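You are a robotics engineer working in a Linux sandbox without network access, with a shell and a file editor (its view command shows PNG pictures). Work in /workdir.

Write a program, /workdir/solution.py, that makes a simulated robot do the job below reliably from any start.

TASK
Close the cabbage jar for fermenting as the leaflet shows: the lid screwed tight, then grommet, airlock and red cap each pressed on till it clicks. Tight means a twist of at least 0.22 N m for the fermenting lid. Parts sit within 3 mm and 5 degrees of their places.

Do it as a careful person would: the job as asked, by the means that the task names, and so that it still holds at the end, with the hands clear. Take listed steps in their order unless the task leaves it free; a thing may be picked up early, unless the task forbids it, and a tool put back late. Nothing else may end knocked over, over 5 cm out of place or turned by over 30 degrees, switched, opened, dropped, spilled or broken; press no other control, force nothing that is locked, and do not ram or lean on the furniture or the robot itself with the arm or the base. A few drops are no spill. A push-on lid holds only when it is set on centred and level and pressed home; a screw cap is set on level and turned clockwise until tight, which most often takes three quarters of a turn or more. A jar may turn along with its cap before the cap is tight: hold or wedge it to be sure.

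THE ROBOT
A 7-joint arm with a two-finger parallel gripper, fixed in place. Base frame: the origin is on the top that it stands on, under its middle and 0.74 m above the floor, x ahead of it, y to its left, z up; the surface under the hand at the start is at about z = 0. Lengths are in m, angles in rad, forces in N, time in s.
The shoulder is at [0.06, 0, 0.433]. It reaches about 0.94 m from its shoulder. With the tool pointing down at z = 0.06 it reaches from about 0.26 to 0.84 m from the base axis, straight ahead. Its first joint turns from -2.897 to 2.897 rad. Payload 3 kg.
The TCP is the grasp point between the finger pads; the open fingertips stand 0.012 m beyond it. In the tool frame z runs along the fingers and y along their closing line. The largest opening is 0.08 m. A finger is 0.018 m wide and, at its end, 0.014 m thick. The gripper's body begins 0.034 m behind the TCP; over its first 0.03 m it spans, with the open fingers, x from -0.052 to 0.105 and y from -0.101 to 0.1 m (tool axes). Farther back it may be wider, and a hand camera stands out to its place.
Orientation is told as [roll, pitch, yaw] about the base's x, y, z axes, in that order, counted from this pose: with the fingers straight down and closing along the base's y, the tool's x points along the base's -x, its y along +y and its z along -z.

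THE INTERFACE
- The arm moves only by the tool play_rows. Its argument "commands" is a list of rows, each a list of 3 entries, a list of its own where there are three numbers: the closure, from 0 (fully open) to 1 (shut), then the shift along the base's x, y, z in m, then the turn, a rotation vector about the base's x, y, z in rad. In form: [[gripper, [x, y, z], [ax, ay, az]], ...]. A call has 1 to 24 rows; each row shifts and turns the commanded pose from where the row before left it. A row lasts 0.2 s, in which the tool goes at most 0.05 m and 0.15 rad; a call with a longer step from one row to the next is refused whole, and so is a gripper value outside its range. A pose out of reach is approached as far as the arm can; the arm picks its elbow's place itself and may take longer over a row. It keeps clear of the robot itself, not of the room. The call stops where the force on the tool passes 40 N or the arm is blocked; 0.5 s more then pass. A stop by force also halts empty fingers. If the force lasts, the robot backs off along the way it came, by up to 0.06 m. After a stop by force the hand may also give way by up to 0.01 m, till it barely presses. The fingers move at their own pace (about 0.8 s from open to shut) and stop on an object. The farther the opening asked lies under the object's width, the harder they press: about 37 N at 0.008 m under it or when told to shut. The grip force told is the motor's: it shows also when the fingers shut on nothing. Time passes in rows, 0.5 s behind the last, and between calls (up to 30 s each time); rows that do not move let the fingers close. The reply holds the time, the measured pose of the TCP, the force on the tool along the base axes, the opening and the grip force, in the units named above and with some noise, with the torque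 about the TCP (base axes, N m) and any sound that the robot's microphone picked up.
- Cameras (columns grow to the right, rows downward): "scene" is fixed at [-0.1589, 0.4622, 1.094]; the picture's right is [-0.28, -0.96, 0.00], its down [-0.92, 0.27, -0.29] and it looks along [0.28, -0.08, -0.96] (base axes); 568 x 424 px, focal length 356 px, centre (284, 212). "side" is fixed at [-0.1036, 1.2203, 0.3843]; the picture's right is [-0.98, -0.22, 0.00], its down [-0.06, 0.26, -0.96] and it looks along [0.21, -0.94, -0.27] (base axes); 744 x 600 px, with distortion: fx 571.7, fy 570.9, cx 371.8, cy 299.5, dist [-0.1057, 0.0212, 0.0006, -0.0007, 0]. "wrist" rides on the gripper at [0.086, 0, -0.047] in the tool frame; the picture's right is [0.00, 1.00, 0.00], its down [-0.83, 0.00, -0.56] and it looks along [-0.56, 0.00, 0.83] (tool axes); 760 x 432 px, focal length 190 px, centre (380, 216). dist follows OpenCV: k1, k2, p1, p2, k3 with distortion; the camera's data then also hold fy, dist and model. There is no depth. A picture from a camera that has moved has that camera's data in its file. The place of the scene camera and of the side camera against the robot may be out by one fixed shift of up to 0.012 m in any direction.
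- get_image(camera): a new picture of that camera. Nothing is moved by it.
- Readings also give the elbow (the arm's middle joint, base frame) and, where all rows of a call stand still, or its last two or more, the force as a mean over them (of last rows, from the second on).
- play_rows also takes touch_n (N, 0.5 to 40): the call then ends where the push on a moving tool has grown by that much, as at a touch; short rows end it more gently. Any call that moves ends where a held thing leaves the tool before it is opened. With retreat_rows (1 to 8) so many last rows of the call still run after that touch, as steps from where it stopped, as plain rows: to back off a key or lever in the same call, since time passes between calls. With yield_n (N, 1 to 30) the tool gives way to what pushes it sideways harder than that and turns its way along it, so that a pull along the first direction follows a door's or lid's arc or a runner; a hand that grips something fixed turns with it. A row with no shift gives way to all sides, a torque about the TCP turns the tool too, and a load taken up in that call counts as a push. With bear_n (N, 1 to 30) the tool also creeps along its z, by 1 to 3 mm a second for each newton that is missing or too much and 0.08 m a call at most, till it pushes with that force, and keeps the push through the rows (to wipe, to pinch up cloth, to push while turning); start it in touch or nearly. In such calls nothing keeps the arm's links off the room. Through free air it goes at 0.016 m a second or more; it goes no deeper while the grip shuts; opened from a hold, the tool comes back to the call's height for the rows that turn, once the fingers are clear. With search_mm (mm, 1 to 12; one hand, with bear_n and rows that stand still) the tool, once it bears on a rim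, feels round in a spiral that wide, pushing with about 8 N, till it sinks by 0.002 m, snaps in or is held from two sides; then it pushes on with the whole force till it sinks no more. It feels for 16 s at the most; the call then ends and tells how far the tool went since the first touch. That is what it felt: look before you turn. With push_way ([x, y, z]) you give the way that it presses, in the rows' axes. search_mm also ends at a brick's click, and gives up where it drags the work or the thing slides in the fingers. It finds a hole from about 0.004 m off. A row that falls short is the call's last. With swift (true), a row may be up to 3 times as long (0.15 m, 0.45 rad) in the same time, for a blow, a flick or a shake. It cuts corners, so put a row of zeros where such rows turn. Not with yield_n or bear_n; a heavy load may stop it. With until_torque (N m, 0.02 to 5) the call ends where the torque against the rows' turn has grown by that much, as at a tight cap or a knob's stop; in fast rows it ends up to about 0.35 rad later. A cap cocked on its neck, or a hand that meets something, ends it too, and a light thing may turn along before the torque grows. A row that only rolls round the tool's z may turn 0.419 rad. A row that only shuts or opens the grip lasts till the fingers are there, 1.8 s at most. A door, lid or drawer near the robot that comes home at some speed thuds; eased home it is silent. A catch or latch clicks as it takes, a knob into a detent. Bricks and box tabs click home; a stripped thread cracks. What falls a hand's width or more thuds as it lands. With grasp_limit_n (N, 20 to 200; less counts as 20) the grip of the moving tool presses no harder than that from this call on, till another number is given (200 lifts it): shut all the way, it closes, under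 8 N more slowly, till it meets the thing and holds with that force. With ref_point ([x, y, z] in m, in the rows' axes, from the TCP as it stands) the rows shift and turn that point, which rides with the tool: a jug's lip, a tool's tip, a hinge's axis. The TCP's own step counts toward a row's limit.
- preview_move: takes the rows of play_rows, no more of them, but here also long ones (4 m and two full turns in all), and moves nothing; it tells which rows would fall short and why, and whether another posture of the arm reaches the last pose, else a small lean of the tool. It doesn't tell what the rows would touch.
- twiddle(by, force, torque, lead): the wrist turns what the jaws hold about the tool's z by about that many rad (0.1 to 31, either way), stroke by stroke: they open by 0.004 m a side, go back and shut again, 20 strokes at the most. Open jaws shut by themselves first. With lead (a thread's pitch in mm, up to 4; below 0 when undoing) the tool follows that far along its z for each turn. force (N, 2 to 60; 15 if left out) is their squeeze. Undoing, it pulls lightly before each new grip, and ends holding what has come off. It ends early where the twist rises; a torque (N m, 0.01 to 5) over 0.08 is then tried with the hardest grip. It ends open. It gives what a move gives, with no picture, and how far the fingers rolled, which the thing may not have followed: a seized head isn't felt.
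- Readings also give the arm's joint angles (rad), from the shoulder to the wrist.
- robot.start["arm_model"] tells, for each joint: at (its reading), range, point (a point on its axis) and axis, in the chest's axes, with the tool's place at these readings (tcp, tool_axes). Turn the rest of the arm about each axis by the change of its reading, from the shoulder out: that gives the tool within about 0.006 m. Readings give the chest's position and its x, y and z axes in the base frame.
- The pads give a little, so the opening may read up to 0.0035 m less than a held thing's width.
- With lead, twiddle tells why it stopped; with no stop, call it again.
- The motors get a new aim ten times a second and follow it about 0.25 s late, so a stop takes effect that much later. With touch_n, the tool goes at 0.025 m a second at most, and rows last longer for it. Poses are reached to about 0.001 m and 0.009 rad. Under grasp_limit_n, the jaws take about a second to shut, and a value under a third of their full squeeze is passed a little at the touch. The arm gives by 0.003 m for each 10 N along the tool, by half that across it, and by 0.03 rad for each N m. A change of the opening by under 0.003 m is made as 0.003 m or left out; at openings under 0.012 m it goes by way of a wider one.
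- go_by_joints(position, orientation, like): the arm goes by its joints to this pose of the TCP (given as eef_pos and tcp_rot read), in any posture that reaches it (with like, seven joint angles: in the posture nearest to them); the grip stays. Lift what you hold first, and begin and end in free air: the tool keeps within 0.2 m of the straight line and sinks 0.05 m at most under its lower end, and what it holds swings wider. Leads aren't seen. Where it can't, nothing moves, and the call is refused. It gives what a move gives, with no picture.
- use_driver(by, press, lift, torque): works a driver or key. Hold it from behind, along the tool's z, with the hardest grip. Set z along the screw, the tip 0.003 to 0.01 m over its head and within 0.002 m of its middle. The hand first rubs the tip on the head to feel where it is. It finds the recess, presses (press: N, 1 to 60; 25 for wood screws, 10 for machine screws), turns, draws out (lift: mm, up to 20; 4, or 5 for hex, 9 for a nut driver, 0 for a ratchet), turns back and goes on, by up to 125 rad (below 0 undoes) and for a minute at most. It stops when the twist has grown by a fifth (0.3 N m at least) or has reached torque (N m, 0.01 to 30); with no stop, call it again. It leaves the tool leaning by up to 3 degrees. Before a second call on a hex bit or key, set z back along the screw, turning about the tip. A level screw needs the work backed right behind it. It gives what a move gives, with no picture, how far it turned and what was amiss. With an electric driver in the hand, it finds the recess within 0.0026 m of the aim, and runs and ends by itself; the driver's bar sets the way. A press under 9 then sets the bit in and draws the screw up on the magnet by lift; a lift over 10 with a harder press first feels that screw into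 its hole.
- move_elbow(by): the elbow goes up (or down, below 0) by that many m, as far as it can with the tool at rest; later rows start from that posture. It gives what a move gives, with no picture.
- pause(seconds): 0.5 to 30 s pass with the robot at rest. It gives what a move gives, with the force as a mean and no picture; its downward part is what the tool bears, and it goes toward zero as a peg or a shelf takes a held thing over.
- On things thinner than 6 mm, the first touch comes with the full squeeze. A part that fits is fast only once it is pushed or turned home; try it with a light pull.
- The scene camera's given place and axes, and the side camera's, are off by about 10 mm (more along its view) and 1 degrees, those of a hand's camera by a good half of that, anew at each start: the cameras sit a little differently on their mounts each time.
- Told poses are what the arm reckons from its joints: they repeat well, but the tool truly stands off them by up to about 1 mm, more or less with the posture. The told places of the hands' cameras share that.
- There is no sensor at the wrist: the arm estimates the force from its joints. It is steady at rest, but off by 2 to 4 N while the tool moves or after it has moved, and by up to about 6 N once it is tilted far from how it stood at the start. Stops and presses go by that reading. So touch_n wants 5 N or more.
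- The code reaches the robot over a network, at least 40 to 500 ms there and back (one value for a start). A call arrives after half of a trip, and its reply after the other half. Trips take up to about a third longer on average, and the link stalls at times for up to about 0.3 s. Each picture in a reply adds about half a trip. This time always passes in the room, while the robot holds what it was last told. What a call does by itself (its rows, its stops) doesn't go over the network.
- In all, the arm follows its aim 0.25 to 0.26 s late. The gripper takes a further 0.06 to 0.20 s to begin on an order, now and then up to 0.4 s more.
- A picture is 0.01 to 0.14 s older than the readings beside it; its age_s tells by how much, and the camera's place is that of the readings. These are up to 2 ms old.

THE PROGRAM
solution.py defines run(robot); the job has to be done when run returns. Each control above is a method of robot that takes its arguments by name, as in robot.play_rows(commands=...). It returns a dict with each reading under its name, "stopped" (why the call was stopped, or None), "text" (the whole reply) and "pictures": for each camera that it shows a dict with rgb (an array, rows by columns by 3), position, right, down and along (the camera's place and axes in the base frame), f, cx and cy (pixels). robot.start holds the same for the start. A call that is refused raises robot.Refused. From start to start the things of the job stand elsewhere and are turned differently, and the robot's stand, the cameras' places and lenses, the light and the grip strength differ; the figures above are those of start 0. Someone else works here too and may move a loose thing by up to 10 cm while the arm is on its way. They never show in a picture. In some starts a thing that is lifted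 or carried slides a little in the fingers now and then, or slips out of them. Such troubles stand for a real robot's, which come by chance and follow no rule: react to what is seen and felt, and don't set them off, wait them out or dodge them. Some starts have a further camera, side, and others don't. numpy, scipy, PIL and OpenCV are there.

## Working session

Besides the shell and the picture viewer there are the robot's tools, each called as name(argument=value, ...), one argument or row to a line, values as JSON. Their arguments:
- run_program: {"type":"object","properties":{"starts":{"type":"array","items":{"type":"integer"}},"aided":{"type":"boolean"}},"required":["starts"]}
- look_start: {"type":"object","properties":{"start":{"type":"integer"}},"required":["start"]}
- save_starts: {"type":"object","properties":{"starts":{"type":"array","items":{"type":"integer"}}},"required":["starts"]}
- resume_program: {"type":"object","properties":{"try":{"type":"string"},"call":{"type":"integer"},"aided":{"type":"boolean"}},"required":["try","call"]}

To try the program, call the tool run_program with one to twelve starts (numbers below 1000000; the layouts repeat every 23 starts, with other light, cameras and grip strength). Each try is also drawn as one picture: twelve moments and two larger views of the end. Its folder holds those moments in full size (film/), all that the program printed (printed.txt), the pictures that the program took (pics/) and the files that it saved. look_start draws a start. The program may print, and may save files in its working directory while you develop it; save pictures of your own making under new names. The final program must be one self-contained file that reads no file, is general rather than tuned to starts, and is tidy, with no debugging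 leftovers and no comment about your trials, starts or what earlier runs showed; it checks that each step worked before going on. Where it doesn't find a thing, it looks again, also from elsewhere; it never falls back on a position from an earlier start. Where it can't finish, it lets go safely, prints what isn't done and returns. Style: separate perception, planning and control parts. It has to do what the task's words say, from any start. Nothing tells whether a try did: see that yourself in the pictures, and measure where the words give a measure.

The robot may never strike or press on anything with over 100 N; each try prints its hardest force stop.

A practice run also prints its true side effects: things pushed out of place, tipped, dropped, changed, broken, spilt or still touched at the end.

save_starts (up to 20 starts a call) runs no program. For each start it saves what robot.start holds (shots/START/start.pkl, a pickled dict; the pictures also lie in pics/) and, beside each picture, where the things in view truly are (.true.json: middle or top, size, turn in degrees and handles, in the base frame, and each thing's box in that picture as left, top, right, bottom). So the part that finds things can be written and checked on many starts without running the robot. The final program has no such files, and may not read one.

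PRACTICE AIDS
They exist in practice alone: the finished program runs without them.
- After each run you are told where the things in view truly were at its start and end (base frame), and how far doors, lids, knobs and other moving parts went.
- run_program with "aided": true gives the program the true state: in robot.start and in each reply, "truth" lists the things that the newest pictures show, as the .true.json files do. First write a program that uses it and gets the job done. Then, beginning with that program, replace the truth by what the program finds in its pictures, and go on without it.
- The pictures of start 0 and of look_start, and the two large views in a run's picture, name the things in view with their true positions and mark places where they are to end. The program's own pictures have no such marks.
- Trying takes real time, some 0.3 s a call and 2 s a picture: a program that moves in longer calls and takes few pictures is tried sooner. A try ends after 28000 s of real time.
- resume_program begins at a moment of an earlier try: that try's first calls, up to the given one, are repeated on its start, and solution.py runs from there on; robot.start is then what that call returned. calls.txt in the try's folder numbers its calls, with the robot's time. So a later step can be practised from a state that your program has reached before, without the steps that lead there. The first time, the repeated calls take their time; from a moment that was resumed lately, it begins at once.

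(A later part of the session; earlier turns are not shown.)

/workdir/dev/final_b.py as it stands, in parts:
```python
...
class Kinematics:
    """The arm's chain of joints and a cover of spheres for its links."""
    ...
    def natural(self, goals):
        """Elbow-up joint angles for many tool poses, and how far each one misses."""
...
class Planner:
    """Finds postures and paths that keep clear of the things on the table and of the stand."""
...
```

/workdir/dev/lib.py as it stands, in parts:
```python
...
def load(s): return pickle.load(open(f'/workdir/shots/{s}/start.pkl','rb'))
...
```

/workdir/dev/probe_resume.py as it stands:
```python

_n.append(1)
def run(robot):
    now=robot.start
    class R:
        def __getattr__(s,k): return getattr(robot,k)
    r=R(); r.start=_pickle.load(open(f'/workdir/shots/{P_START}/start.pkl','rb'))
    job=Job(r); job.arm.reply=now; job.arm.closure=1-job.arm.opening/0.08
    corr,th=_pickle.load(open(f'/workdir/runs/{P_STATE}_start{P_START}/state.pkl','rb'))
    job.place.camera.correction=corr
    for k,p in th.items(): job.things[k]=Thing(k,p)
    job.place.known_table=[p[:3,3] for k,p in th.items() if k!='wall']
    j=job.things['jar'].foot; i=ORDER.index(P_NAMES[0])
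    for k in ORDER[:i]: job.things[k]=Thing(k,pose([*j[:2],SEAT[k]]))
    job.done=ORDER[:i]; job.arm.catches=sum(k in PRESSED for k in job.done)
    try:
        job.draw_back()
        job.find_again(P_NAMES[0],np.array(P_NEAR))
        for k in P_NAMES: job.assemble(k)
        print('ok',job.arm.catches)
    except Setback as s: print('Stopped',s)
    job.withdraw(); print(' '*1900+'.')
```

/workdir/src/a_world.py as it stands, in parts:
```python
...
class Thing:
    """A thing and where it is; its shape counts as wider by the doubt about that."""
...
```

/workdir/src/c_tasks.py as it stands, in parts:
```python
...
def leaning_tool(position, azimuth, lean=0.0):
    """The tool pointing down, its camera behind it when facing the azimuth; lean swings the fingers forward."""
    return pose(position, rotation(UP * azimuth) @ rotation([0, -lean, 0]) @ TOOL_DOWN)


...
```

```bash
cd /workdir && cat dev/lib.py && cat dev/log.py dev/truth.py && cat dev/res.sh && ls runs/092_start255 | head -20
```

```text
import pickle,time,json,glob,sys
for f in sorted(glob.glob('/workdir/src/*.py')): exec(compile(open(f).read(),f,'exec'))
exec(open('/workdir/dev/truth.py').read())
def load(s): return pickle.load(open(f'/workdir/shots/{s}/start.pkl','rb'))
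def truths(s):
    T={}
    for k in (s%23,s):
      for f in glob.glob(f'/workdir/shots/{k}/pics/*.true.json'):
        for t in json.load(open(f))['things']: T[t['name']]=t
    return true_things(T.values())

def survey(s):
    d=pickle.load(open(glob.glob(f'/workdir/runs/02[23]_start{s%23+23}/survey.pkl')[0],'rb'))
    S=d['start']; tool=pose(S['eef_pos'],Rotation.from_euler('xyz',S['tcp_rot']).as_matrix()@TOOL_DOWN)
    cam=Camera(S['pictures']['wrist'],tool); V=[]
    for v in d['views']:
        p=dict(v['pic']); p['rgb']=cv2.imdecode(p['rgb'],1); V.append(View(cam,p,0.08))
    return cam,V,true_things(d['truth'].values()),S
def overlay(view,things,half=None,scale=4,centre=None):
    c=view.project(centre if centre is not None else things[0].middle); half=half or 40
    M=np.array([[scale,0,-scale*(c[0]-half)],[0,scale,-scale*(c[1]-half)]])
    im=np.clip(cv2.warpAffine(view.rgb,M,(2*half*scale,)*2,flags=cv2.INTER_CUBIC),0,255).astype(np.uint8)[:,:,::-1].copy()
    for t in things:
        m=match_edges(view,t,[o for o in things if o is not t],0.0004)
        if m is None: continue
        for p,r,w in zip(view.project(transform(t.pose,m.points)),m.misses(t.pose),m.weights):
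            cv2.circle(im,tuple((M@[*p,1]*8).round().astype(int)),9,(0,255,255) if abs(r)<1 and w>.3 else (255,0,255),-1,cv2.LINE_AA,3)
    return im
def tile(ims,cols,out='/workdir/dev/v.png'):
    H=max(i.shape[0] for i in ims); W=max(i.shape[1] for i in ims)
    ims=[cv2.copyMakeBorder(i,0,H-i.shape[0],0,W-i.shape[1],cv2.BORDER_CONSTANT) for i in ims]
    while len(ims)%cols: ims.append(np.zeros_like(ims[0]))
    cv2.imwrite(out,np.vstack([np.hstack(ims[i:i+cols]) for i in range(0,len(ims),cols)]))
def closeups(s):
    d=pickle.load(open(f'/workdir/runs/024_start{s}/survey.pkl','rb'))
    S=d['start']; tool=pose(S['eef_pos'],Rotation.from_euler('xyz',S['tcp_rot']).as_matrix()@TOOL_DOWN)
    cam=Camera(S['pictures']['wrist'],tool); V={}
    for v in d['views']:
        p=dict(v['pic']); p['rgb']=cv2.imdecode(p['rgb'],1); V.setdefault(v['tag'],[]).append(View(cam,p,0.08))
    W=true_things(d['truth'].values()); N=['lid','follower','cap','bell']
    fit(V['far'],[W[n] for n in N],SLIDING,[W['jar']],0.012,camera_freedom=MOUNT_FREEDOM)
    fit(V['far']+V['lid']+V['follower']+V['cap'],[W[n] for n in N],SLIDING,[W['jar']],0.003,camera_freedom=MOUNT_FREEDOM)
    return cam,V,W

def replay(run):
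    """camera, fit records, and a function n,opening -> View"""
    from PIL import Image
    lens,tm,corr,rec=pickle.load(open(f'/workdir/runs/{run}/fits.pkl','rb'))
    cam=Camera.__new__(Camera); cam.lens,cam.told_mount,cam.correction=lens,tm,corr
    files=sorted(glob.glob(f'/workdir/runs/{run}/pics/*_wrist.png'),key=lambda f:int(f.split('/')[-1].split('_')[0]))
    def view(n,opening):
        p=json.load(open(files[n][:-3]+'json')); p['rgb']=np.array(Image.open(files[n]).convert('RGB')); v=View(cam,p,opening); v.n=n; return v
    return cam,rec,view
def th(l): return [Thing(n,p) for n,p in l]
def offline(run,n=11):
    """calibrated camera, things read, view(n,opening), planner of a plain run"""
    from PIL import Image
    S=load(int(run.split('start')[1])); tool=pose(S['eef_pos'],Rotation.from_euler('xyz',S['tcp_rot']).as_matrix()@TOOL_DOWN)
    cam=Camera(S['pictures']['wrist'],tool)
    files=sorted(glob.glob(f'/workdir/runs/{run}/pics/*_wrist.png'),key=lambda f:int(f.split('/')[-1].split('_')[0]))
    def view(n,opening=0.08):
        p=json.load(open(files[n][:-3]+'json')); p['rgb']=np.array(Image.open(files[n]).convert('RGB')); v=View(cam,p,opening); v.n=n; return v
    import os; c=f'/workdir/runs/{run}/off.pkl'
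    if os.path.exists(c): cam.correction,T=pickle.load(open(c,'rb')); T={k:Thing(k,p) for k,p in T.items()}
    else:
        V=[view(i) for i in range(1,n+1)]; assert calibrate(V); T=read_table(V); pickle.dump((cam.correction,{k:t.pose for k,t in T.items()}),open(c,'wb'))
    return cam,T,view,Planner(Kinematics(S),T)
# ---- development logging ----
import pickle as _pickle
_T={}; _n=[0,0]; _rec=[]
def _log(*a): print(*a,flush=True)
def _pic(self):
    self.hold(2); o=self._listen(self.robot.get_image(camera='wrist')); _n[0]+=1; _T.clear()
    for t in o.get('truth',[]): _T[NAMES.get(t['name'])]=t
    if o.get('heard'): _log('   HEARD in picture',o['heard'])
    return o['pictures']['wrist']
Arm.picture=_pic
_no=Arm._note
def _note(self,r):
    _n[1]+=1
    if r.get('heard'): _log('   HEARD',r['heard'],'t',r['clock'],r['eef_pos'],r['contact_force'])
    if r['stopped']: _log('   stop t',r['clock'],r['eef_pos'],r['contact_force'],r['stopped'][:70])
    return _no(self,r)
Arm._note=_note
_sw=Arm.swing
def _swing(self,j,t):
    ok=_sw(self,j,t)
    if not ok: _log('   REFUSED',np.round(self.joints,2),np.round(j,2))
    elif np.abs(self.joints-j).max()>0.6: _log('   posture off',np.round(self.joints-j,2))
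    return ok
Arm.swing=_swing
def _err(t):
    u=_T.get(t.name)
    return 'tilt %.0f'%np.degrees(tilt_of(t.pose)) if not u else 'err %s tilt %.0f/%d'%(np.round((t.middle-u['centre'])*1000,1),np.degrees(tilt_of(t.pose)),u['tilt'])
def _trace(cls,name):
    g=getattr(cls,name)
    def w(self,*a):
        _log(name,*[x for x in a if isinstance(x,str)],'t',self.arm.reply['clock'],np.round(self.arm.tool[:3,3],4))
        return g(self,*a)
    setattr(cls,name,w)
for _k in ('take','set_down','let_go','set_on_jar','inspect','screw_lid','press_home','reseat','find_again','withdraw','recover','find_jar_again','drag_nearer'): _trace(Job,_k)
_su=Workplace.survey
def _survey(self):
    _su(self); _log('survey',_n[0],'pics',np.round(self.camera.correction[:3,3]*1000,1),np.round(np.degrees(rotation_vector(self.camera.correction[:3,:3])),2),sorted(set(LOOKS)-set(self.things)))
    _n.append(1)
    _pickle.dump((self.camera.correction,{k:t.pose for k,t in self.things.items()}),open('state.pkl','wb'))
Workplace.survey=_survey
_fi=find
def find(views,name,*a,**k):
    on=len(_n)>2
    if on: _n.append(1)
    t=_fi(views,name,*a,**k)
    if on: _n.pop()
    if on or t is None: _log('  find',name,t and (np.round(t.middle,3),_err(t)))
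    return t
_ff=find_fallen
def find_fallen(views,name,*a):
    _n.append(1); t=_ff(views,name,*a); _n.pop()
    _log('  pic',_n[0],'fallen',name,t and (np.round(t.middle,3),_err(t)))
    return t
_rs=unevenness
def unevenness(v,t):
    c=_rs(v,t); _log('  pic',v.n,'rim %.2f'%c); return c
_rw=right_way_round
def right_way_round(v,t):
    t=_rw(v,t); _log('  right way',_err(t)); return t
_ts=shows_blue
def shows_blue(v,p):
    c=_ts(v,p); _log('  pic',_n[0],'blue at %.3f'%p[2],c); return c
_ho=Arm.hold
def _hold(self,rows=1,**o):
    r=_ho(self,rows,**o)
    if o: _log('   bear',o,self.reply['eef_pos'],self.reply['contact_force'])
    return r
Arm.hold=_hold
_lo=Workplace.look
def _look(self):
    v=_lo(self); v.n=_n[0]; return v
Workplace.look=_look
_fit=fit
def fit(views,things,freedom,others=(),reach=0.005,jointly=False,camera_freedom=NO_FREEDOM):
    out=_fit(views,things,freedom,others,reach,jointly,camera_freedom)
    if len(_n)==3:
        c=views[0].camera
        _rec.append(dict(views=[(v.n,v.opening) for v in views],things=[(t.name,t.pose) for t in things],others=[(t.name,t.pose) for t in others],freedom=freedom,reach=reach,jointly=jointly,truth=dict(_T),out=[t.pose for t in out[0]],conf=out[1]))
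        _pickle.dump((c.lens,c.told_mount,c.correction,_rec),open('fits.pkl','wb'))
        if jointly: _log('  pic',_n[0],'stack','+'.join(t.name for t in things),'conf',out[1].round(2),'moved',np.round((out[0][0].middle-things[0].middle)*1000,1),_err(out[0][0]))
    return out
_bf=best_fit
def best_fit(views,starts,freedom,others,reach,**k):
    t,c=_bf(views,starts,freedom,others,reach,**k)
    if len(_n)==3: _log('  pic',_n[0],'fit',t.name,len(starts),'conf %.2f'%c,'moved',np.round((t.middle-starts[0].middle)*1000,1),_err(t),'w %.4f'%views[0].opening)
    return t,c
_ex=Planner._explore
def _explore(self,*a):
    p=_ex(self,*a); _log('   RRT',p and [np.round(self.arm.forward(j)[0][:3,3],2).tolist() for j in p]); return p
Planner._explore=_explore
_pl=plan_lift
def plan_lift(*a):
    p=_pl(*a)
    if len(p)>1: _log('   ASIDE',np.round(p[1][:3,3]-p[0][:3,3],3))
    return p
_pr=Arm.press
def _press(self,most):
    pl=Arm.play; rows=[]; z=self.tool[2,3]; out=unit(self.tool[:3,3]*(1,1,0)); side=np.cross(UP,out)
    def play(s,steps,**o):
        r=pl(s,steps,**o); F=s.force; rows.append('%.1f(%+.0f,%+.0f,%.0f)'%((z-s.tool[2,3])*1000,F@out,F@side,F[2])); return r
    Arm.play=play
    try: _pr(self,most)
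    finally: Arm.play=pl; _log('   press',' '.join(rows),'catches',self.catches)
Arm.press=_press
_run=run
def run(robot):
    try: _run(robot)
    finally: print('pics',_n[0],'calls',_n[1]); print(' '*1900+'.')
_ba=bell_aside
def bell_aside(v,top):
    a=_ba(v,top); b,l=_T.get('bell'),_T.get('airlock')
    _log('  pic',_n[0],'bell aside',np.round(a[:2]*1000,1),*(('true',np.round((np.array(b['centre'])-l['centre'])[:2]*1000),'tilt',b['tilt']) if b and l else ()))
    return a
_lr=Job.lower_over_rim
def _lower(self,name):
    _lr(self,name); _log('   gap at let go',np.round(pose_gap(self.aim(name,HANDLING[name].let_go),self.arm.tool)[0]*1000,1))
Job.lower_over_rim=_lower
_wd=Job.withdraw
def _withdraw(self):
    _wd(self); self.arm.picture()
    if 'jar' in _T: _log('FINAL',' '.join('%s %.1f/%d'%(k,np.hypot(*(np.array(_T[k]['centre'])-_T['jar']['centre'])[:2])*1000,_T[k]['tilt']) for k in ORDER if k in _T))
Job.withdraw=_withdraw
NAMES={'cabbage jar':'jar','cabbage follower':'follower','stoneware weight':'weight','jar gasket':'gasket','airlock bell':'bell','fermenting lid':'lid','lid grommet':'grommet','airlock body':'airlock','airlock cap':'cap','sauerkraut leaflet':'leaflet','airlock block':'block','gasket rest':'rest'}
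def true_things(L):
    out={}
    for t in L:
        if t['name'] not in NAMES: continue
        n=NAMES[t['name']]; y=np.radians(t['yaw']); c=np.array(t['centre'])
        R=rotation(UP*y)
        if t['tilt']>60 and n=='airlock': R=R@rotation([0,np.pi/2,0])
        out[n]=Thing(n,pose(c-R[:,2]*t['size'][2]/2,R)); out[n].tilt=t['tilt']
    if 'gasket' in out and 'rest' not in out and out['gasket'].foot[2]<0.02: out['rest']=Thing('rest',shifted(out['gasket'].pose,[0,0,-0.016]))
    if 'leaflet' in out: out['wall']=Thing('wall',out['leaflet'].pose)
    return out
#!/bin/bash
# res.sh START STATE_RUN "['names']" "[near]"
cd /workdir; echo "P_START,P_STATE,P_NAMES,P_NEAR=$1,'$2',$3,$4" > /tmp/pp.py; cat dev/probe_resume.py >> /tmp/pp.py; dev/mk.sh log /tmp/pp.py
calls.txt
film
film.png
fits.pkl
pics
printed.txt
solution.py
state.pkl
```

save_starts(
  starts=[255],
)

```text
shots/255: start.pkl, pics/000_scene.true.json, pics/000_wrist.true.json, pics/000_side.true.json
```

```bash
cd /workdir && cat > /tmp/r1.py <<'E'
exec(open('/workdir/dev/lib.py').read())
S=load(255); corr,T=pickle.load(open('/workdir/runs/092_start255/state.pkl','rb'))
T={k:Thing(k,p) for k,p in T.items()}
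K=Kinematics(S); P=Planner(K,T)
print(K.low,K.high,K.shoulder,K.points)
a=T['airlock']; print(a.pose, a.middle)
# max reach at z=0.018 for leans
for lean in range(0,91,10):
    rs=np.arange(0.8,1.0,0.004)
    tools=[leaning_tool([r,0,0.018],0,np.radians(lean)) for r in rs]
    j,m=K.natural(tools); ok=m<3e-4
    tools=[leaning_tool([r,0,0.018],np.pi,-np.radians(lean)) for r in rs]
    j2,m2=K.natural(tools); ok2=m2<3e-4
    print(lean, rs[ok].max() if ok.any() else None, j[ok][-1].round(2) if ok.any() else '', rs[ok2].max() if ok2.any() else None)
E
python3 /tmp/r1.py; grep -n 'fallen airlock' runs/092_start255/printed.txt | head -3; ls runs/092_start255/pics | sed -n '100,125p'
```

```text
[-2.86234 -1.72788 -2.86234  0.10472 -2.86234 -0.57596 -3.64774] [2.86234 1.72788 2.86234 3.03687 2.86234 3.12414 2.07694] [0.0601 0.     0.4329] [[ 0.0601  0.      0.4329]
 [ 0.0601  0.      0.4329]
 [ 0.0335  0.0248  0.7468]
 [ 0.0934 -0.0312  0.7563]
 [ 0.3495 -0.2705  0.5792]
 [ 0.3495 -0.2705  0.5792]
 [ 0.4138 -0.3306  0.4722]]
[[-1.57927081e-16 -7.02948913e-01 -7.11240343e-01  8.71168708e-01]
 [ 1.56086014e-16 -7.11240343e-01  7.02948913e-01 -3.45374691e-01]
 [-1.00000000e+00  0.00000000e+00  2.22044605e-16  1.78000000e-02]
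 [ 0.00000000e+00  0.00000000e+00  0.00000000e+00  1.00000000e+00]] [ 0.84343033 -0.31795968  0.0178    ]
0 0.8360000000000001 [ 0.    1.56  0.    0.55 -0.    1.03 -0.  ] 0.8360000000000001
10 0.8640000000000001 [ 0.    1.57  0.    0.59 -0.    0.81 -0.  ] 0.8640000000000001
20 0.8880000000000001 [ 0.    1.67  0.    0.47 -0.    0.65 -0.  ] 0.8880000000000001
30 0.9000000000000001 [ 0.    1.63  0.    0.63 -0.    0.36 -0.  ] 0.9000000000000001
40 0.9040000000000001 [ 0.    1.66  0.    0.67 -0.    0.11 -0.  ] 0.9040000000000001
50 0.8960000000000001 [ 0.    1.67  0.    0.75 -0.   -0.15 -0.  ] 0.8960000000000001
60 0.8720000000000001 [ 0.    1.68 -0.    0.87 -0.   -0.45  0.  ] 0.8720000000000001
70 None  None
80 None  None
90 None  None
98:  pic 56 fallen airlock (array([ 0.912, -0.285,  0.018]), 'err [19.  -2.3 -0.2] tilt 90/90')
99:  pic 59 fallen airlock (array([ 0.911, -0.285,  0.019]), 'err [18.  -2.1  1. ] tilt 89/90')
105:  pic 64 fallen airlock (array([ 0.912, -0.286,  0.018]), 'err [19.1 -2.6 -0.2] tilt 90/90')
317_wrist.png
321_wrist.json
321_wrist.png
336_wrist.json
336_wrist.png
340_wrist.json
340_wrist.png
371_wrist.json
371_wrist.png
380_wrist.json
380_wrist.png
384_wrist.json
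384_wrist.png
388_wrist.json
388_wrist.png
392_wrist.json
392_wrist.png
396_wrist.json
396_wrist.png
402_wrist.json
402_wrist.png
406_wrist.json
406_wrist.png
410_wrist.json
410_wrist.png
416_wrist.json
```

```bash
cd /workdir && grep -n -A200 'take cap' runs/092_start259/printed.txt | cut -c1-190 | head -70; grep -n 'get_image\|^[0-9]* ' runs/092_start255/calls.txt | sed -n '1,3p'; awk '$0 ~ / 59[0-9]\./' runs/092_start255/calls.txt | head
```

```text
126:take cap t 817.4 [0.4681 0.6085 0.2421]
127-  pic 65 fit cap 1 conf 0.88 moved [0. 0. 0.] err [-0.9 -0.4  0. ] tilt 0/0 w 0.0623
128-set_on_jar cap t 842.6 [0.4489 0.0842 0.085 ]
129-  pic 67 fit cap 1 conf 0.35 moved [-0.1 -0.2  2.2] err [ 3.  -1.7  2. ] tilt 0/0 w 0.0405
130-  pic 67 fit cap 7 conf 0.35 moved [-0.1 -0.2  2.2] err [ 3.  -1.7  2. ] tilt 0/0 w 0.0405
131-  pic 67 stack airlock conf [0.6] moved [-0.9 -0.6  0. ] err [-1.1  0.5  1. ] tilt 0/0
132-  pic 68 fit cap 1 conf 0.52 moved [-0.4 -0.7  0.6] err [ 2.5 -3.   2.5] tilt 0/0 w 0.0405
133-  pic 68 stack airlock conf [0.7] moved [-0.1  0.2  0. ] err [-1.2  0.6  1. ] tilt 0/0
134-   stop t 863.5 [0.4293, 0.5432, 0.2551] [-0.4, 0.6, 2.2] stopped in row 10: the force on the tool changed by as much as was ask
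135-   stop t 872.0 [0.431, 0.5433, 0.2553] [1.4, 1.7, 0.9] stopped in row 7: the force on the tool changed by as much as was aske
136-   stop t 879.1 [0.4299, 0.5448, 0.2549] [0.0, -0.1, 0.5] stopped in row 11: the force on the tool changed by as much as was ask
137-   stop t 886.8 [0.4281, 0.5445, 0.2548] [1.1, 0.1, 1.1] stopped in row 9: the force on the tool changed by as much as was aske
138-   stop t 894.5 [0.4282, 0.5436, 0.2552] [1.0, -1.5, 1.0] stopped in row 9: the force on the tool changed by as much as was aske
139-   stop t 902.6 [0.4283, 0.5417, 0.255] [0.9, 1.0, 1.5] stopped in row 10: the force on the tool changed by as much as was ask
140-   stop t 910.3 [0.4303, 0.5415, 0.255] [0.1, -0.7, 0.1] stopped in row 10: the force on the tool changed by as much as was ask
141-cap: it caught on an edge
142-recover cap t 911.5 [0.4301 0.5416 0.2595]
143-  pic 70 stack airlock conf [0.79] moved [ 0.5 -0.3  0. ] err [-0.7  0.3  1. ] tilt 0/0
144-set_on_jar cap t 927.8 [0.4284 0.5429 0.305 ]
145-  pic 71 fit cap 1 conf 0.52 moved [-0.3 -0.6 -0.9] err [ 1.9 -3.   2.1] tilt 0/0 w 0.0405
146-  pic 71 stack airlock conf [0.72] moved [-0.3  0.   0. ] err [-0.9  0.4  1. ] tilt 0/0
147-  pic 72 fit cap 1 conf 0.56 moved [-0.  -0.1  0.2] err [ 2.1 -3.1  2.2] tilt 0/0 w 0.0405
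148-  pic 72 stack airlock conf [0.77] moved [-0.1  0.1  0. ] err [-1.   0.4  1. ] tilt 0/0
149-   stop t 943.3 [0.43, 0.5432, 0.2551] [0.1, 0.5, 2.1] stopped in row 11: the force on the tool changed by as much as was ask
150-   stop t 951.6 [0.4309, 0.5442, 0.255] [-0.5, 0.8, 0.1] stopped in row 12: the force on the tool changed by as much as was ask
151-   stop t 956.9 [0.4305, 0.5453, 0.2551] [0.5, 0.5, 0.9] stopped in row 12: the force on the tool changed by as much as was ask
152-   stop t 964.9 [0.4295, 0.5447, 0.255] [1.0, 0.1, 1.5] stopped in row 11: the force on the tool changed by as much as was ask
153-   stop t 970.0 [0.4287, 0.5437, 0.255] [0.5, 0.0, 2.2] stopped in row 11: the force on the tool changed by as much as was ask
154-   stop t 978.4 [0.4289, 0.5426, 0.255] [0.2, 0.1, 0.9] stopped in row 7: the force on the tool changed by as much as was aske
155-   stop t 986.5 [0.431, 0.5429, 0.2551] [1.7, 0.4, 0.4] stopped in row 11: the force on the tool changed by as much as was ask
156-cap: it caught on an edge
157-recover cap t 987.7 [0.4309 0.5426 0.2596]
158-set_down t 990.5 [0.4303 0.543  0.3099]
159-  pic 73 fit cap 1 conf 0.50 moved [ 0.   0.  -0.4] err [ 0.4 -3.6  2.3] tilt 0/0 w 0.0405
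160-   stop t 1004.5 [0.4208, 0.3011, 0.0153] [2.1, -0.4, 1.3] stopped in row 9: the force on the tool changed by as much as was aske
161-let_go t 1004.5 [0.4208 0.3011 0.0153]
162-  pic 75 stack airlock conf [0.78] moved [ 0.1 -0.2  0. ] err [-0.9  0.3  1. ] tilt 0/0
163-find_again cap t 1026.1 [0.4286 0.5426 0.3055]
164-  pic 78 fallen cap (array([0.419, 0.304, 0.006]), 'err [-1.1  0.4  0. ] tilt 0/0')
165-  pic 81 fallen cap (array([0.419, 0.304, 0.006]), 'err [-1.2  0.3  0. ] tilt 0/0')
166-  pic 79 rim 0.01
167-  pic 80 rim 0.01
168-  pic 81 rim 0.02
169-  right way err [-1.2  0.3  0. ] tilt 0/0
170:take cap t 1064.3 [0.4185 0.3046 0.0772]
171-  pic 82 fit cap 1 conf 0.87 moved [-0.2  0.   0. ] err [-1.4  0.3  0. ] tilt 0/0 w 0.0616
172-set_on_jar cap t 1094.1 [0.4184 0.3037 0.0856]
173-  pic 84 fit cap 1 conf 0.73 moved [0.  0.2 1.4] err [ 0.8 -0.6  0.3] tilt 0/0 w 0.0410
174-  pic 84 stack airlock conf [0.61] moved [-0.2  0.2  0. ] err [-1.1  0.5  1. ] tilt 0/0
175-  pic 85 fit cap 1 conf 0.73 moved [ 0.   0.1 -0.1] err [ 0.8 -0.2  1.4] tilt 0/0 w 0.0410
176-  pic 85 stack airlock conf [0.71] moved [-0.1  0.2  0. ] err [-1.2  0.6  1. ] tilt 0/0
177-   HEARD pop t 1112.6 [0.4289, 0.5433, 0.2493] [2.1, 0.8, -1.1]
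178-   gap at let go [ 0.2  0.5 -0.4]
179-let_go t 1112.6 [0.4289 0.5433 0.2493]
180-   HEARD snap t 1113.7 [0.4293, 0.5431, 0.2493] [1.3, 0.9, -1.4]
181-inspect cap t 1115.7 [0.4294 0.5425 0.2767]
182-  pic 87 fit cap 1 conf 0.87 moved [ 0.5 -0.3 -1.3] err [-0.7  0.3 -0.3] tilt 2/0 w 0.0799
183-press_home cap t 1133.4 [0.4287 0.5429 0.3049]
184-   stop t 1145.1 [0.4291, 0.543, 0.2561] [2.1, 1.9, 1.3] stopped in row 10: the force on the tool changed by as much as was ask
185-   HEARD snap t 1147.8 [0.4283, 0.5425, 0.2561] [0.4, 0.5, 2.5]
186-   press 0.0(+3,-1,1) 0.0(+1,-0,2) 0.0(+1,+0,2) 0.0(+1,-0,2) catches 3
187-The jar is closed.
188-withdraw t 1152.8 [0.4284 0.5422 0.2857]
189-FINAL follower 0.0/0 weight 1.0/0 gasket 1.0/0 lid 0.0/0 grommet 0.0/0 airlock 0.0/0 bell 1.0/0 cap 0.0/0
190-pics 88 calls 596
191-                                                                                                                                                                                          
1:1 2.1 s go_by_joints
2:2 3.2 s play_rows
3:3 3.5 s get_image
327 590.1 s go_by_joints
328 592.1 s go_by_joints
329 594.1 s go_by_joints
330 595.2 s play_rows
331 595.4 s get_image
332 596.7 s play_rows
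333 599.4 s play_rows
```

```bash
cd /workdir && cat src/d_arm.py src/c_views.py; cat dev/probe_resume.py
```

```text
# =============================================================================
# Control
# =============================================================================

class Setback(Exception):
    """A step did not go as planned; the job looks again and retries it."""


class Arm:
    """Moves the robot and keeps its newest readings."""

    FULL_OPENING = 0.08
    STILL = np.zeros(3), np.zeros(3)

    def __init__(self, robot):
        self.robot = robot
        self.reply = robot.start
        self.closure = 1 - self.opening / self.FULL_OPENING
        self.catches = 0  # push fits heard to snap in, less those heard to pop out

    @property
    def tool(self):
        return pose(self.reply["eef_pos"], Rotation.from_euler("xyz", self.reply["tcp_rot"]).as_matrix() @ TOOL_DOWN)

    @property
    def joints(self):
        return np.array(self.reply["joint angles"])

    @property
    def opening(self):
        return self.reply["gripper_width"]

    @property
    def force(self):
        return np.array(self.reply.get("mean force", self.reply["contact_force"]))

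    def _listen(self, reply):
        heard = str(reply.get("heard", ""))
        self.catches += heard.count("snap") + heard.count("click") - heard.count("pop")
        return reply

    def _order(self, control, **arguments):
        """Calls one of the robot's moving controls and tells why it was stopped, if it was."""
        try:
            return self._note(control(**arguments))
        except self.robot.Refused as refusal:
            raise Setback(f"the robot refused a move ({refusal})") from refusal

    def _note(self, reply):
        """Keeps a move's readings and tells why it was stopped, if it was."""
        self.reply = self._listen(reply)
        if "left the tool" in (reply["stopped"] or ""):
            raise Setback("it has slipped out of the fingers")
        return reply["stopped"]

    def picture(self):
        """A picture of the hand camera, taken at rest."""
        self.hold(2)
        return self._listen(self.robot.get_image(camera="wrist"))["pictures"]["wrist"]

    # --- moving ---

    def play(self, steps, **options):
        """Plays (shift, turn) steps and tells why they were stopped, if they were."""
        rows = [[float(np.clip(self.closure, 0, 1)), list(map(float, shift)), list(map(float, turn))]
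                for shift, turn in steps]
        for first in range(0, len(rows), 24):
            if self._order(self.robot.play_rows, commands=rows[first:first + 24], **options):
                break
        return self.reply["stopped"]

    def hold(self, rows=1, **options):
        return self.play([self.STILL] * rows, **options)

    def line(self, goal, step=0.01, **options):
        shift, turn = pose_gap(self.tool, goal)
        count = int(max(1, np.ceil(np.linalg.norm(shift) / step), np.ceil(np.linalg.norm(turn) / 0.08)))
        return self.play([(shift / count, turn / count)] * count, **options)

    def is_at(self, goal, within, turned):
        shift, turn = pose_gap(self.tool, goal)
        return np.linalg.norm(shift) < within and np.linalg.norm(turn) < turned

    def settle(self, goal, within=0.0004):
        """Small corrections until the tool stands at the goal."""
        for _ in range(4):
            if self.is_at(goal, within, 0.008):
                return
            if self.line(goal, step=0.006):
                raise Setback("the hand met something")
        if not self.is_at(goal, 0.003, 0.05):
            raise Setback("the hand does not get there")

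    def lift(self, height):
        return self.line(shifted(self.tool, UP * height), step=0.005)

    def feel_down(self, goal):
        """Down to a pose, or until the hand feels something; it goes gently over the last stretch."""
        if self.tool[2, 3] - goal[2, 3] > 0.014 and self.line(shifted(goal, UP * 0.010), step=0.003, touch_n=7):
            return True
        return bool(self.line(goal, step=0.001, touch_n=6))

    def swing(self, joints, tool):
        """Goes joint by joint to a posture with the tool at the given pose; tells whether the arm agreed."""
        angles = Rotation.from_matrix(tool[:3, :3] @ TOOL_DOWN).as_euler("xyz")
        try:
            reply = self.robot.go_by_joints(position=tool[:3, 3].tolist(), orientation=angles.tolist(),
                                            like=np.asarray(joints).tolist())
        except self.robot.Refused:
            return False
        if self._note(reply):
            raise Setback("the arm was stopped on its way")
        return True

    # --- gripping, pressing and twisting ---

    def open_to(self, width):
        closure = 1 - np.clip(width, 0, self.FULL_OPENING) / self.FULL_OPENING
        if abs(closure - self.closure) > 0.01:
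            self.closure = closure
            self.hold()

    def grips(self, width):
        """Whether the pads press on something of about this width."""
        return self.reply["finger_force"] > 1.5 and self.opening > 0.4 * width

    def grip(self, width, squeeze):
        """Shuts to a little under a width, and farther until the pads press."""
        first = min(width, self.opening) - squeeze
        for asked in first - 0.0035 * np.arange(6):
            with suppress(Setback):  # rubber that gives way is reported as lost
                self.open_to(asked)
                self.hold(2)
            if self.reply["finger_force"] > 3:
                break

    def press(self, most):
        """Presses down in small steps until something clicks or the push is at its most, and eases off.

        The arm tends outward under a push, so each step leads inward a little and yields to any side load.
        """
        way = 0.0008 * (-UP - 0.15 * unit(self.tool[:3, 3] * (1, 1, 0)))
        self.hold(3)
        idle, catches, gone = self.force, self.catches, np.zeros(3)
        for _ in range(24):
            load = self.force - idle
            if self.catches != catches or load[2] > most:
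                break
            step = way + 0.0001 * load * (1, 1, 0)
            if self.play([(step, np.zeros(3))] + [self.STILL] * 2):
                return
            gone += step
        for _ in range(2):
            self.play([(-gone / 6, np.zeros(3))] * 3)

    def twist(self, angle, torque=0.36):
        """Turns a screw cap clockwise, or back, stroke by stroke; tells whether the twist rose to the torque."""
        stopped = self._order(self.robot.twiddle, by=angle, force=15, torque=torque, lead=float(np.copysign(4, angle)))
        self.closure = 1 - self.opening / self.FULL_OPENING
        if self.reply["finger_force"] > 1.5:
            self.open_to(self.opening + SPARE)
        return "rose to the torque" in (stopped or "")


def bearing_of(point):
    return float(np.arctan2(point[1], point[0]))


def plan_view(planner, bearing, reach, height, yaw, lean, opening):
    """Ranked moves to look from about a given place; higher or nearer ones serve where that is not free."""
    places = [(heading(bearing) * (reach + pull * (EASY_REACH - reach)) + UP * (height + higher), 10 * higher + pull)
              for higher in (0, 0.04, 0.08, 0.14) for pull in (0, 0.5, 1)]
    return planner.rank([Move(leaning_tool(place, bearing + np.radians(yaw), np.radians(lean)), opening, cost=cost)
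                         for place, cost in places])


def plan_panorama(planner, first_bearing, opening):
    """Views from high up all round the front of the robot, beginning on the side where the hand is."""
    bearings = np.radians([-80, -40, 0, 40, 80]) * (1 if first_bearing < 0 else -1)
    return [plan_view(planner, bearing, 0.42, 0.42, 0, -22, opening) for bearing in bearings]


def plan_overview(planner, bearing, opening):
    """Views in many directions over the table, which show how the camera sits on the hand."""
    stations = [(0.5, -100, -20), (0.5, -50, 0), (0.55, 0, -30), (0.5, 50, 0), (0.5, 100, -20), (0.42, 0, 10)]
    return [plan_view(planner, bearing, reach, 0.34, yaw, lean, opening) for reach, yaw, lean in stations]


def plan_close_views(planner, point, height, yaws, opening):
    """Views down on a point from several sides."""
    reach = np.clip(np.hypot(*point[:2]), 0.36, 0.7)
    return [plan_view(planner, bearing_of(point), reach, height, yaw, -12, opening) for yaw in yaws]


def plan_end_view(planner, thing, opening):
    """Ranked moves to look at either end of a lying part."""
    return planner.rank([Move(leaning_tool(thing.middle + UP * height, bearing_of(end * thing.axis), lean), opening,
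                              cost=20 * height - 2 * lean)
                         for end in (-1, 1) for height in (0.04, 0.05, 0.07) for lean in (0.15, 0.3, 0.45, 0.6)])


def plan_view_down(planner, point, eye, opening):
    """Ranked moves that bring the camera, which sits at `eye` in the tool's axes, right over a point."""
    tools = [leaning_tool(point + UP * 0.08, azimuth, -0.2) @ pose(-eye) for azimuth in ALL_ROUND]
    return planner.rank([Move(tool, opening) for tool in tools])


def plan_fingertip(planner, point, opening):
    """Ranked moves that set one fingertip on a point in the airlock's cup; the other finger stays outside."""
    tools = [leaning_tool(point, azimuth) @ pose([0, -opening / 2 - 0.007, -FINGERTIP]) for azimuth in ALL_ROUND]
    return planner.rank([Move(tool, opening, 0.028) for tool in tools], ["airlock", "bell"])


def plan_over(planner, thing, height, opening):
    """Ranked moves of the upright tool onto a part's axis, with the fingertips so high over its lower end."""
    place = thing.foot + thing.axis * (height + FINGERTIP)
    return planner.rank([Move(leaning_tool(place, azimuth), opening, 0.03) for azimuth in ALL_ROUND], [thing.name])



_n.append(1)
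def run(robot):
    now=robot.start
    class R:
        def __getattr__(s,k): return getattr(robot,k)
    r=R(); r.start=_pickle.load(open(f'/workdir/shots/{P_START}/start.pkl','rb'))
    job=Job(r); job.arm.reply=now; job.arm.closure=1-job.arm.opening/0.08
    corr,th=_pickle.load(open(f'/workdir/runs/{P_STATE}_start{P_START}/state.pkl','rb'))
    job.place.camera.correction=corr
    for k,p in th.items(): job.things[k]=Thing(k,p)
    job.place.known_table=[p[:3,3] for k,p in th.items() if k!='wall']
    j=job.things['jar'].foot; i=ORDER.index(P_NAMES[0])
    for k in ORDER[:i]: job.things[k]=Thing(k,pose([*j[:2],SEAT[k]]))
    job.done=ORDER[:i]; job.arm.catches=sum(k in PRESSED for k in job.done)
    try:
        job.draw_back()
        job.find_again(P_NAMES[0],np.array(P_NEAR))
        for k in P_NAMES: job.assemble(k)
        print('ok',job.arm.catches)
    except Setback as s: print('Stopped',s)
    job.withdraw(); print(' '*1900+'.')
```

```bash
cd /workdir && cat src/b3_fit.py
```

```text
NO_FREEDOM = np.zeros((0, 6))
SLIDING = np.diag([0.01, 0.01, 0, 0, 0, 0])[:2]
SLIDING_AND_SINKING = np.diag([0.01, 0.01, 0.003, 0, 0, 0])[:3]
SLIDING_AND_TURNING = np.diag([0.01, 0.01, 0, 0, 0, 0.15])[[0, 1, 5]]
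LEANING = np.diag([0.01, 0.01, 0.002, 0.08, 0.08, 0.08])
TUMBLING = np.diag([0.01, 0.01, 0.01, 0.3, 0.3, 0.3])
MOUNT_FREEDOM = np.diag([0.006] * 3 + [0.012] * 3)


def sample(image, pixels):
    return cv2.remap(image, pixels.astype(np.float32), None, cv2.INTER_CUBIC if image.ndim == 3 else cv2.INTER_NEAREST)


def edges_of(name, eye, spacing):
    """Points on a thing's edges and outline as seen from an eye, with their directions, in its own axes."""
    points, directions, segments = [], [], []
    for inner, outer, bottom, top in TUBES.get(name, ()):
        for radius in filter(None, (inner, outer)):
            for height in (bottom, top):
                points.append(circle(radius, height, int(np.clip(2 * np.pi * radius / spacing, 10, 60))))
                directions.append(unit(np.cross(UP, points[-1])))
        for side in (-1, 1):
            angle = np.arctan2(eye[1], eye[0]) + side * np.arccos(min(outer / np.hypot(*eye[:2]), 1))
            segments.append([outer * heading(angle) + UP * height for height in (bottom, top)])
    if name == "leaflet":
        segments = list(zip(leaflet_face(), np.roll(leaflet_face(), 1, axis=0)))
    for box in BOXES.get(name, ()) if name != "leaflet" else ():
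        corners = box_corners(box)
        segments += [(a, b) for i, a in enumerate(corners) for b in corners[:i] if np.count_nonzero(a - b) == 1]
    for a, b in segments:
        count = int(min(np.linalg.norm(b - a) / spacing, 16))
        points.append(a + np.outer((np.arange(count) + 0.5) / max(count, 1), b - a))
        directions.append(np.tile(unit(b - a), (count, 1)))
    return np.vstack(points), np.vstack(directions)


def in_sight(points, eye, things):
    """Which points no thing hides from the eye."""
    rays = points[:, None] + unit(eye - points)[:, None] * np.geomspace(0.0015, 0.3, 26)[:, None]
    rays = np.where(np.linalg.norm(rays - points[:, None], axis=-1, keepdims=True)
                    < np.linalg.norm(eye - points, axis=-1)[:, None, None], rays, eye)
    distances = [stand_distance(rays)] + [thing_distance(rays, replace(thing, doubt=0)) for thing in things]
    return np.min(distances, axis=(0, 2)) > -0.0002


@dataclass
class Match:
    """Edge points of a thing, in its own axes, and the lines on which one picture shows them."""
    view: View
    points: np.ndarray
    normals: np.ndarray
    offsets: np.ndarray
    weights: np.ndarray
    tolerances: np.ndarray

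    def misses(self, thing_pose):
        return (self.view.project(transform(thing_pose, self.points)) * self.normals).sum(1) - self.offsets


def match_edges(view, thing, others, reach):
    """Looks across each visible edge of a thing for the nearest strong change of colour."""
    pixel_size = np.linalg.norm(view.eye - thing.middle) / view.camera.lens[0, 0]
    eye = np.linalg.solve(thing.squash, transform(inverse(thing.pose), view.eye))
    points, directions = edges_of(thing.name, eye, 2.5 * pixel_size)
    unsquashed = transform(thing.pose, points)
    points, directions = points @ thing.squash, directions @ thing.squash
    placed = transform(thing.pose, points)
    pixels = view.project(placed)
    along = unit(view.project(transform(thing.pose, points + 1e-4 * directions)) - pixels)
    depths = (placed - view.eye) @ view.pose[:3, 2]
    keep = (sample(view.beside_gripper, pixels[None])[0] > 0) & (depths > 0.02)
    keep[keep] = in_sight(unsquashed[keep], view.eye, [thing, *others])
    if keep.sum() < 8:
        return None
    points, pixels, along = points[keep], pixels[keep], along[keep]
    normals = along[:, ::-1] * (1, -1)
    spread = float(np.clip(reach / pixel_size, 0.9, 9))
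    steps = 0.5 * np.arange(-int(5 * spread) - 3, int(5 * spread) + 4)
    line = pixels[:, None] + steps[:, None] * normals[:, None]
    colours = np.mean([sample(view.rgb, line + aside * along[:, None]) for aside in (-1, 0, 1)], axis=0)
    change = np.gradient(colours, axis=1) / (colours.mean((1, 2), keepdims=True) + 30)
    change = np.linalg.norm(change - 0.5 * change.mean(2, keepdims=True), axis=2)
    before, middle, after = change[:, :-2], change[:, 1:-1], change[:, 2:]
    appeal = (middle >= np.maximum(before, after)) * middle * np.exp(-(steps[1:-1] / spread) ** 2 / 2)
    best = np.arange(len(points)), appeal.argmax(1)
    bend = np.minimum((before - 2 * middle + after)[best], -1e-6)
    found = steps[1:-1][best[1]] + 0.25 * (before - after)[best] / bend
    weights = (appeal[best] > 0) * middle[best] ** 2 / (middle[best] ** 2 + 0.03 ** 2)
    offsets = (pixels * normals).sum(1) + np.where(weights > 0, found, 0)
    tolerances = np.maximum(0.0005 * view.camera.lens[0, 0] / depths[keep], 1)
    return Match(view, points, normals, offsets, weights, tolerances)


def turned_about(thing, point, turn):
    return replace(thing, pose=pose(point, turn) @ pose(-point) @ thing.pose)


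def nudged(thing, nudge):
    """A thing shifted and turned about its middle; a nudge is a shift and a rotation vector."""
    motion = pose(thing.middle + nudge[:3], rotation(nudge[3:])) @ pose(-thing.middle)
    return replace(thing, pose=motion @ thing.pose)


def fit(views, things, freedom, others=(), reach=0.005, jointly=False, camera_freedom=NO_FREEDOM):
    """Moves things, and the camera on its mount, until their edges lie on those in the pictures.

    A freedom has one row for each way of moving: a nudge of the size that may be expected.
    Returns the things and, for each, the share of its edges that the pictures confirm (NaN if it is hidden).
    """
    camera, first_correction = views[0].camera, views[0].camera.correction
    split = len(freedom) * (1 if jointly else len(things))

    def apply(amounts):
        nudge = amounts[split:] @ camera_freedom
        camera.correction = first_correction @ pose(nudge[:3], rotation(nudge[3:]))
        rows = np.resize(amounts[:split], (len(things), len(freedom)))
        return [nudged(thing, row @ freedom) for thing, row in zip(things, rows)]

    def misses(amounts):
        return np.concatenate([match.misses(moved[i].pose) for moved in [apply(amounts)] for i, match in matches])

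    amounts = np.zeros(split + len(camera_freedom))
    for spread in np.geomspace(reach, 0.0004, 7):
        moved = apply(amounts)
        matches = [(i, match_edges(view, thing, [*others, *moved[:i], *moved[i + 1:]], spread))
                   for i, thing in enumerate(moved) for view in views]
        matches = [(i, match) for i, match in matches if match]
        if not matches:
            return list(things), np.full(len(things), np.nan)
        trust = np.concatenate([match.weights * min(1, 25 / len(match.weights)) for _, match in matches])
        slopes = np.array([misses(amounts + step) for step in 0.01 * np.eye(len(amounts))])
        miss = misses(amounts)
        slopes, step = (slopes - miss) / 0.01, 0 * amounts
        for _ in range(6):
            left = miss + step @ slopes
            scale = max(0.4, np.median(np.abs(left)))
            weighted = slopes * trust / (scale ** 2 + left ** 2 / 2) / (1 + (left / scale / 3) ** 2)
            step = -np.linalg.solve(weighted @ slopes.T + np.eye(len(amounts)), weighted @ miss + amounts)
        amounts = amounts + step
    moved = apply(amounts)
    confirmed, counts = np.zeros((2, len(things)))
    for i, match in matches:
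        confirmed[i] += match.weights @ (np.abs(match.misses(moved[i].pose)) < match.tolerances)
        counts[i] += len(match.weights)
    return moved, confirmed / np.where(counts > 0, counts + 1, np.nan)
```

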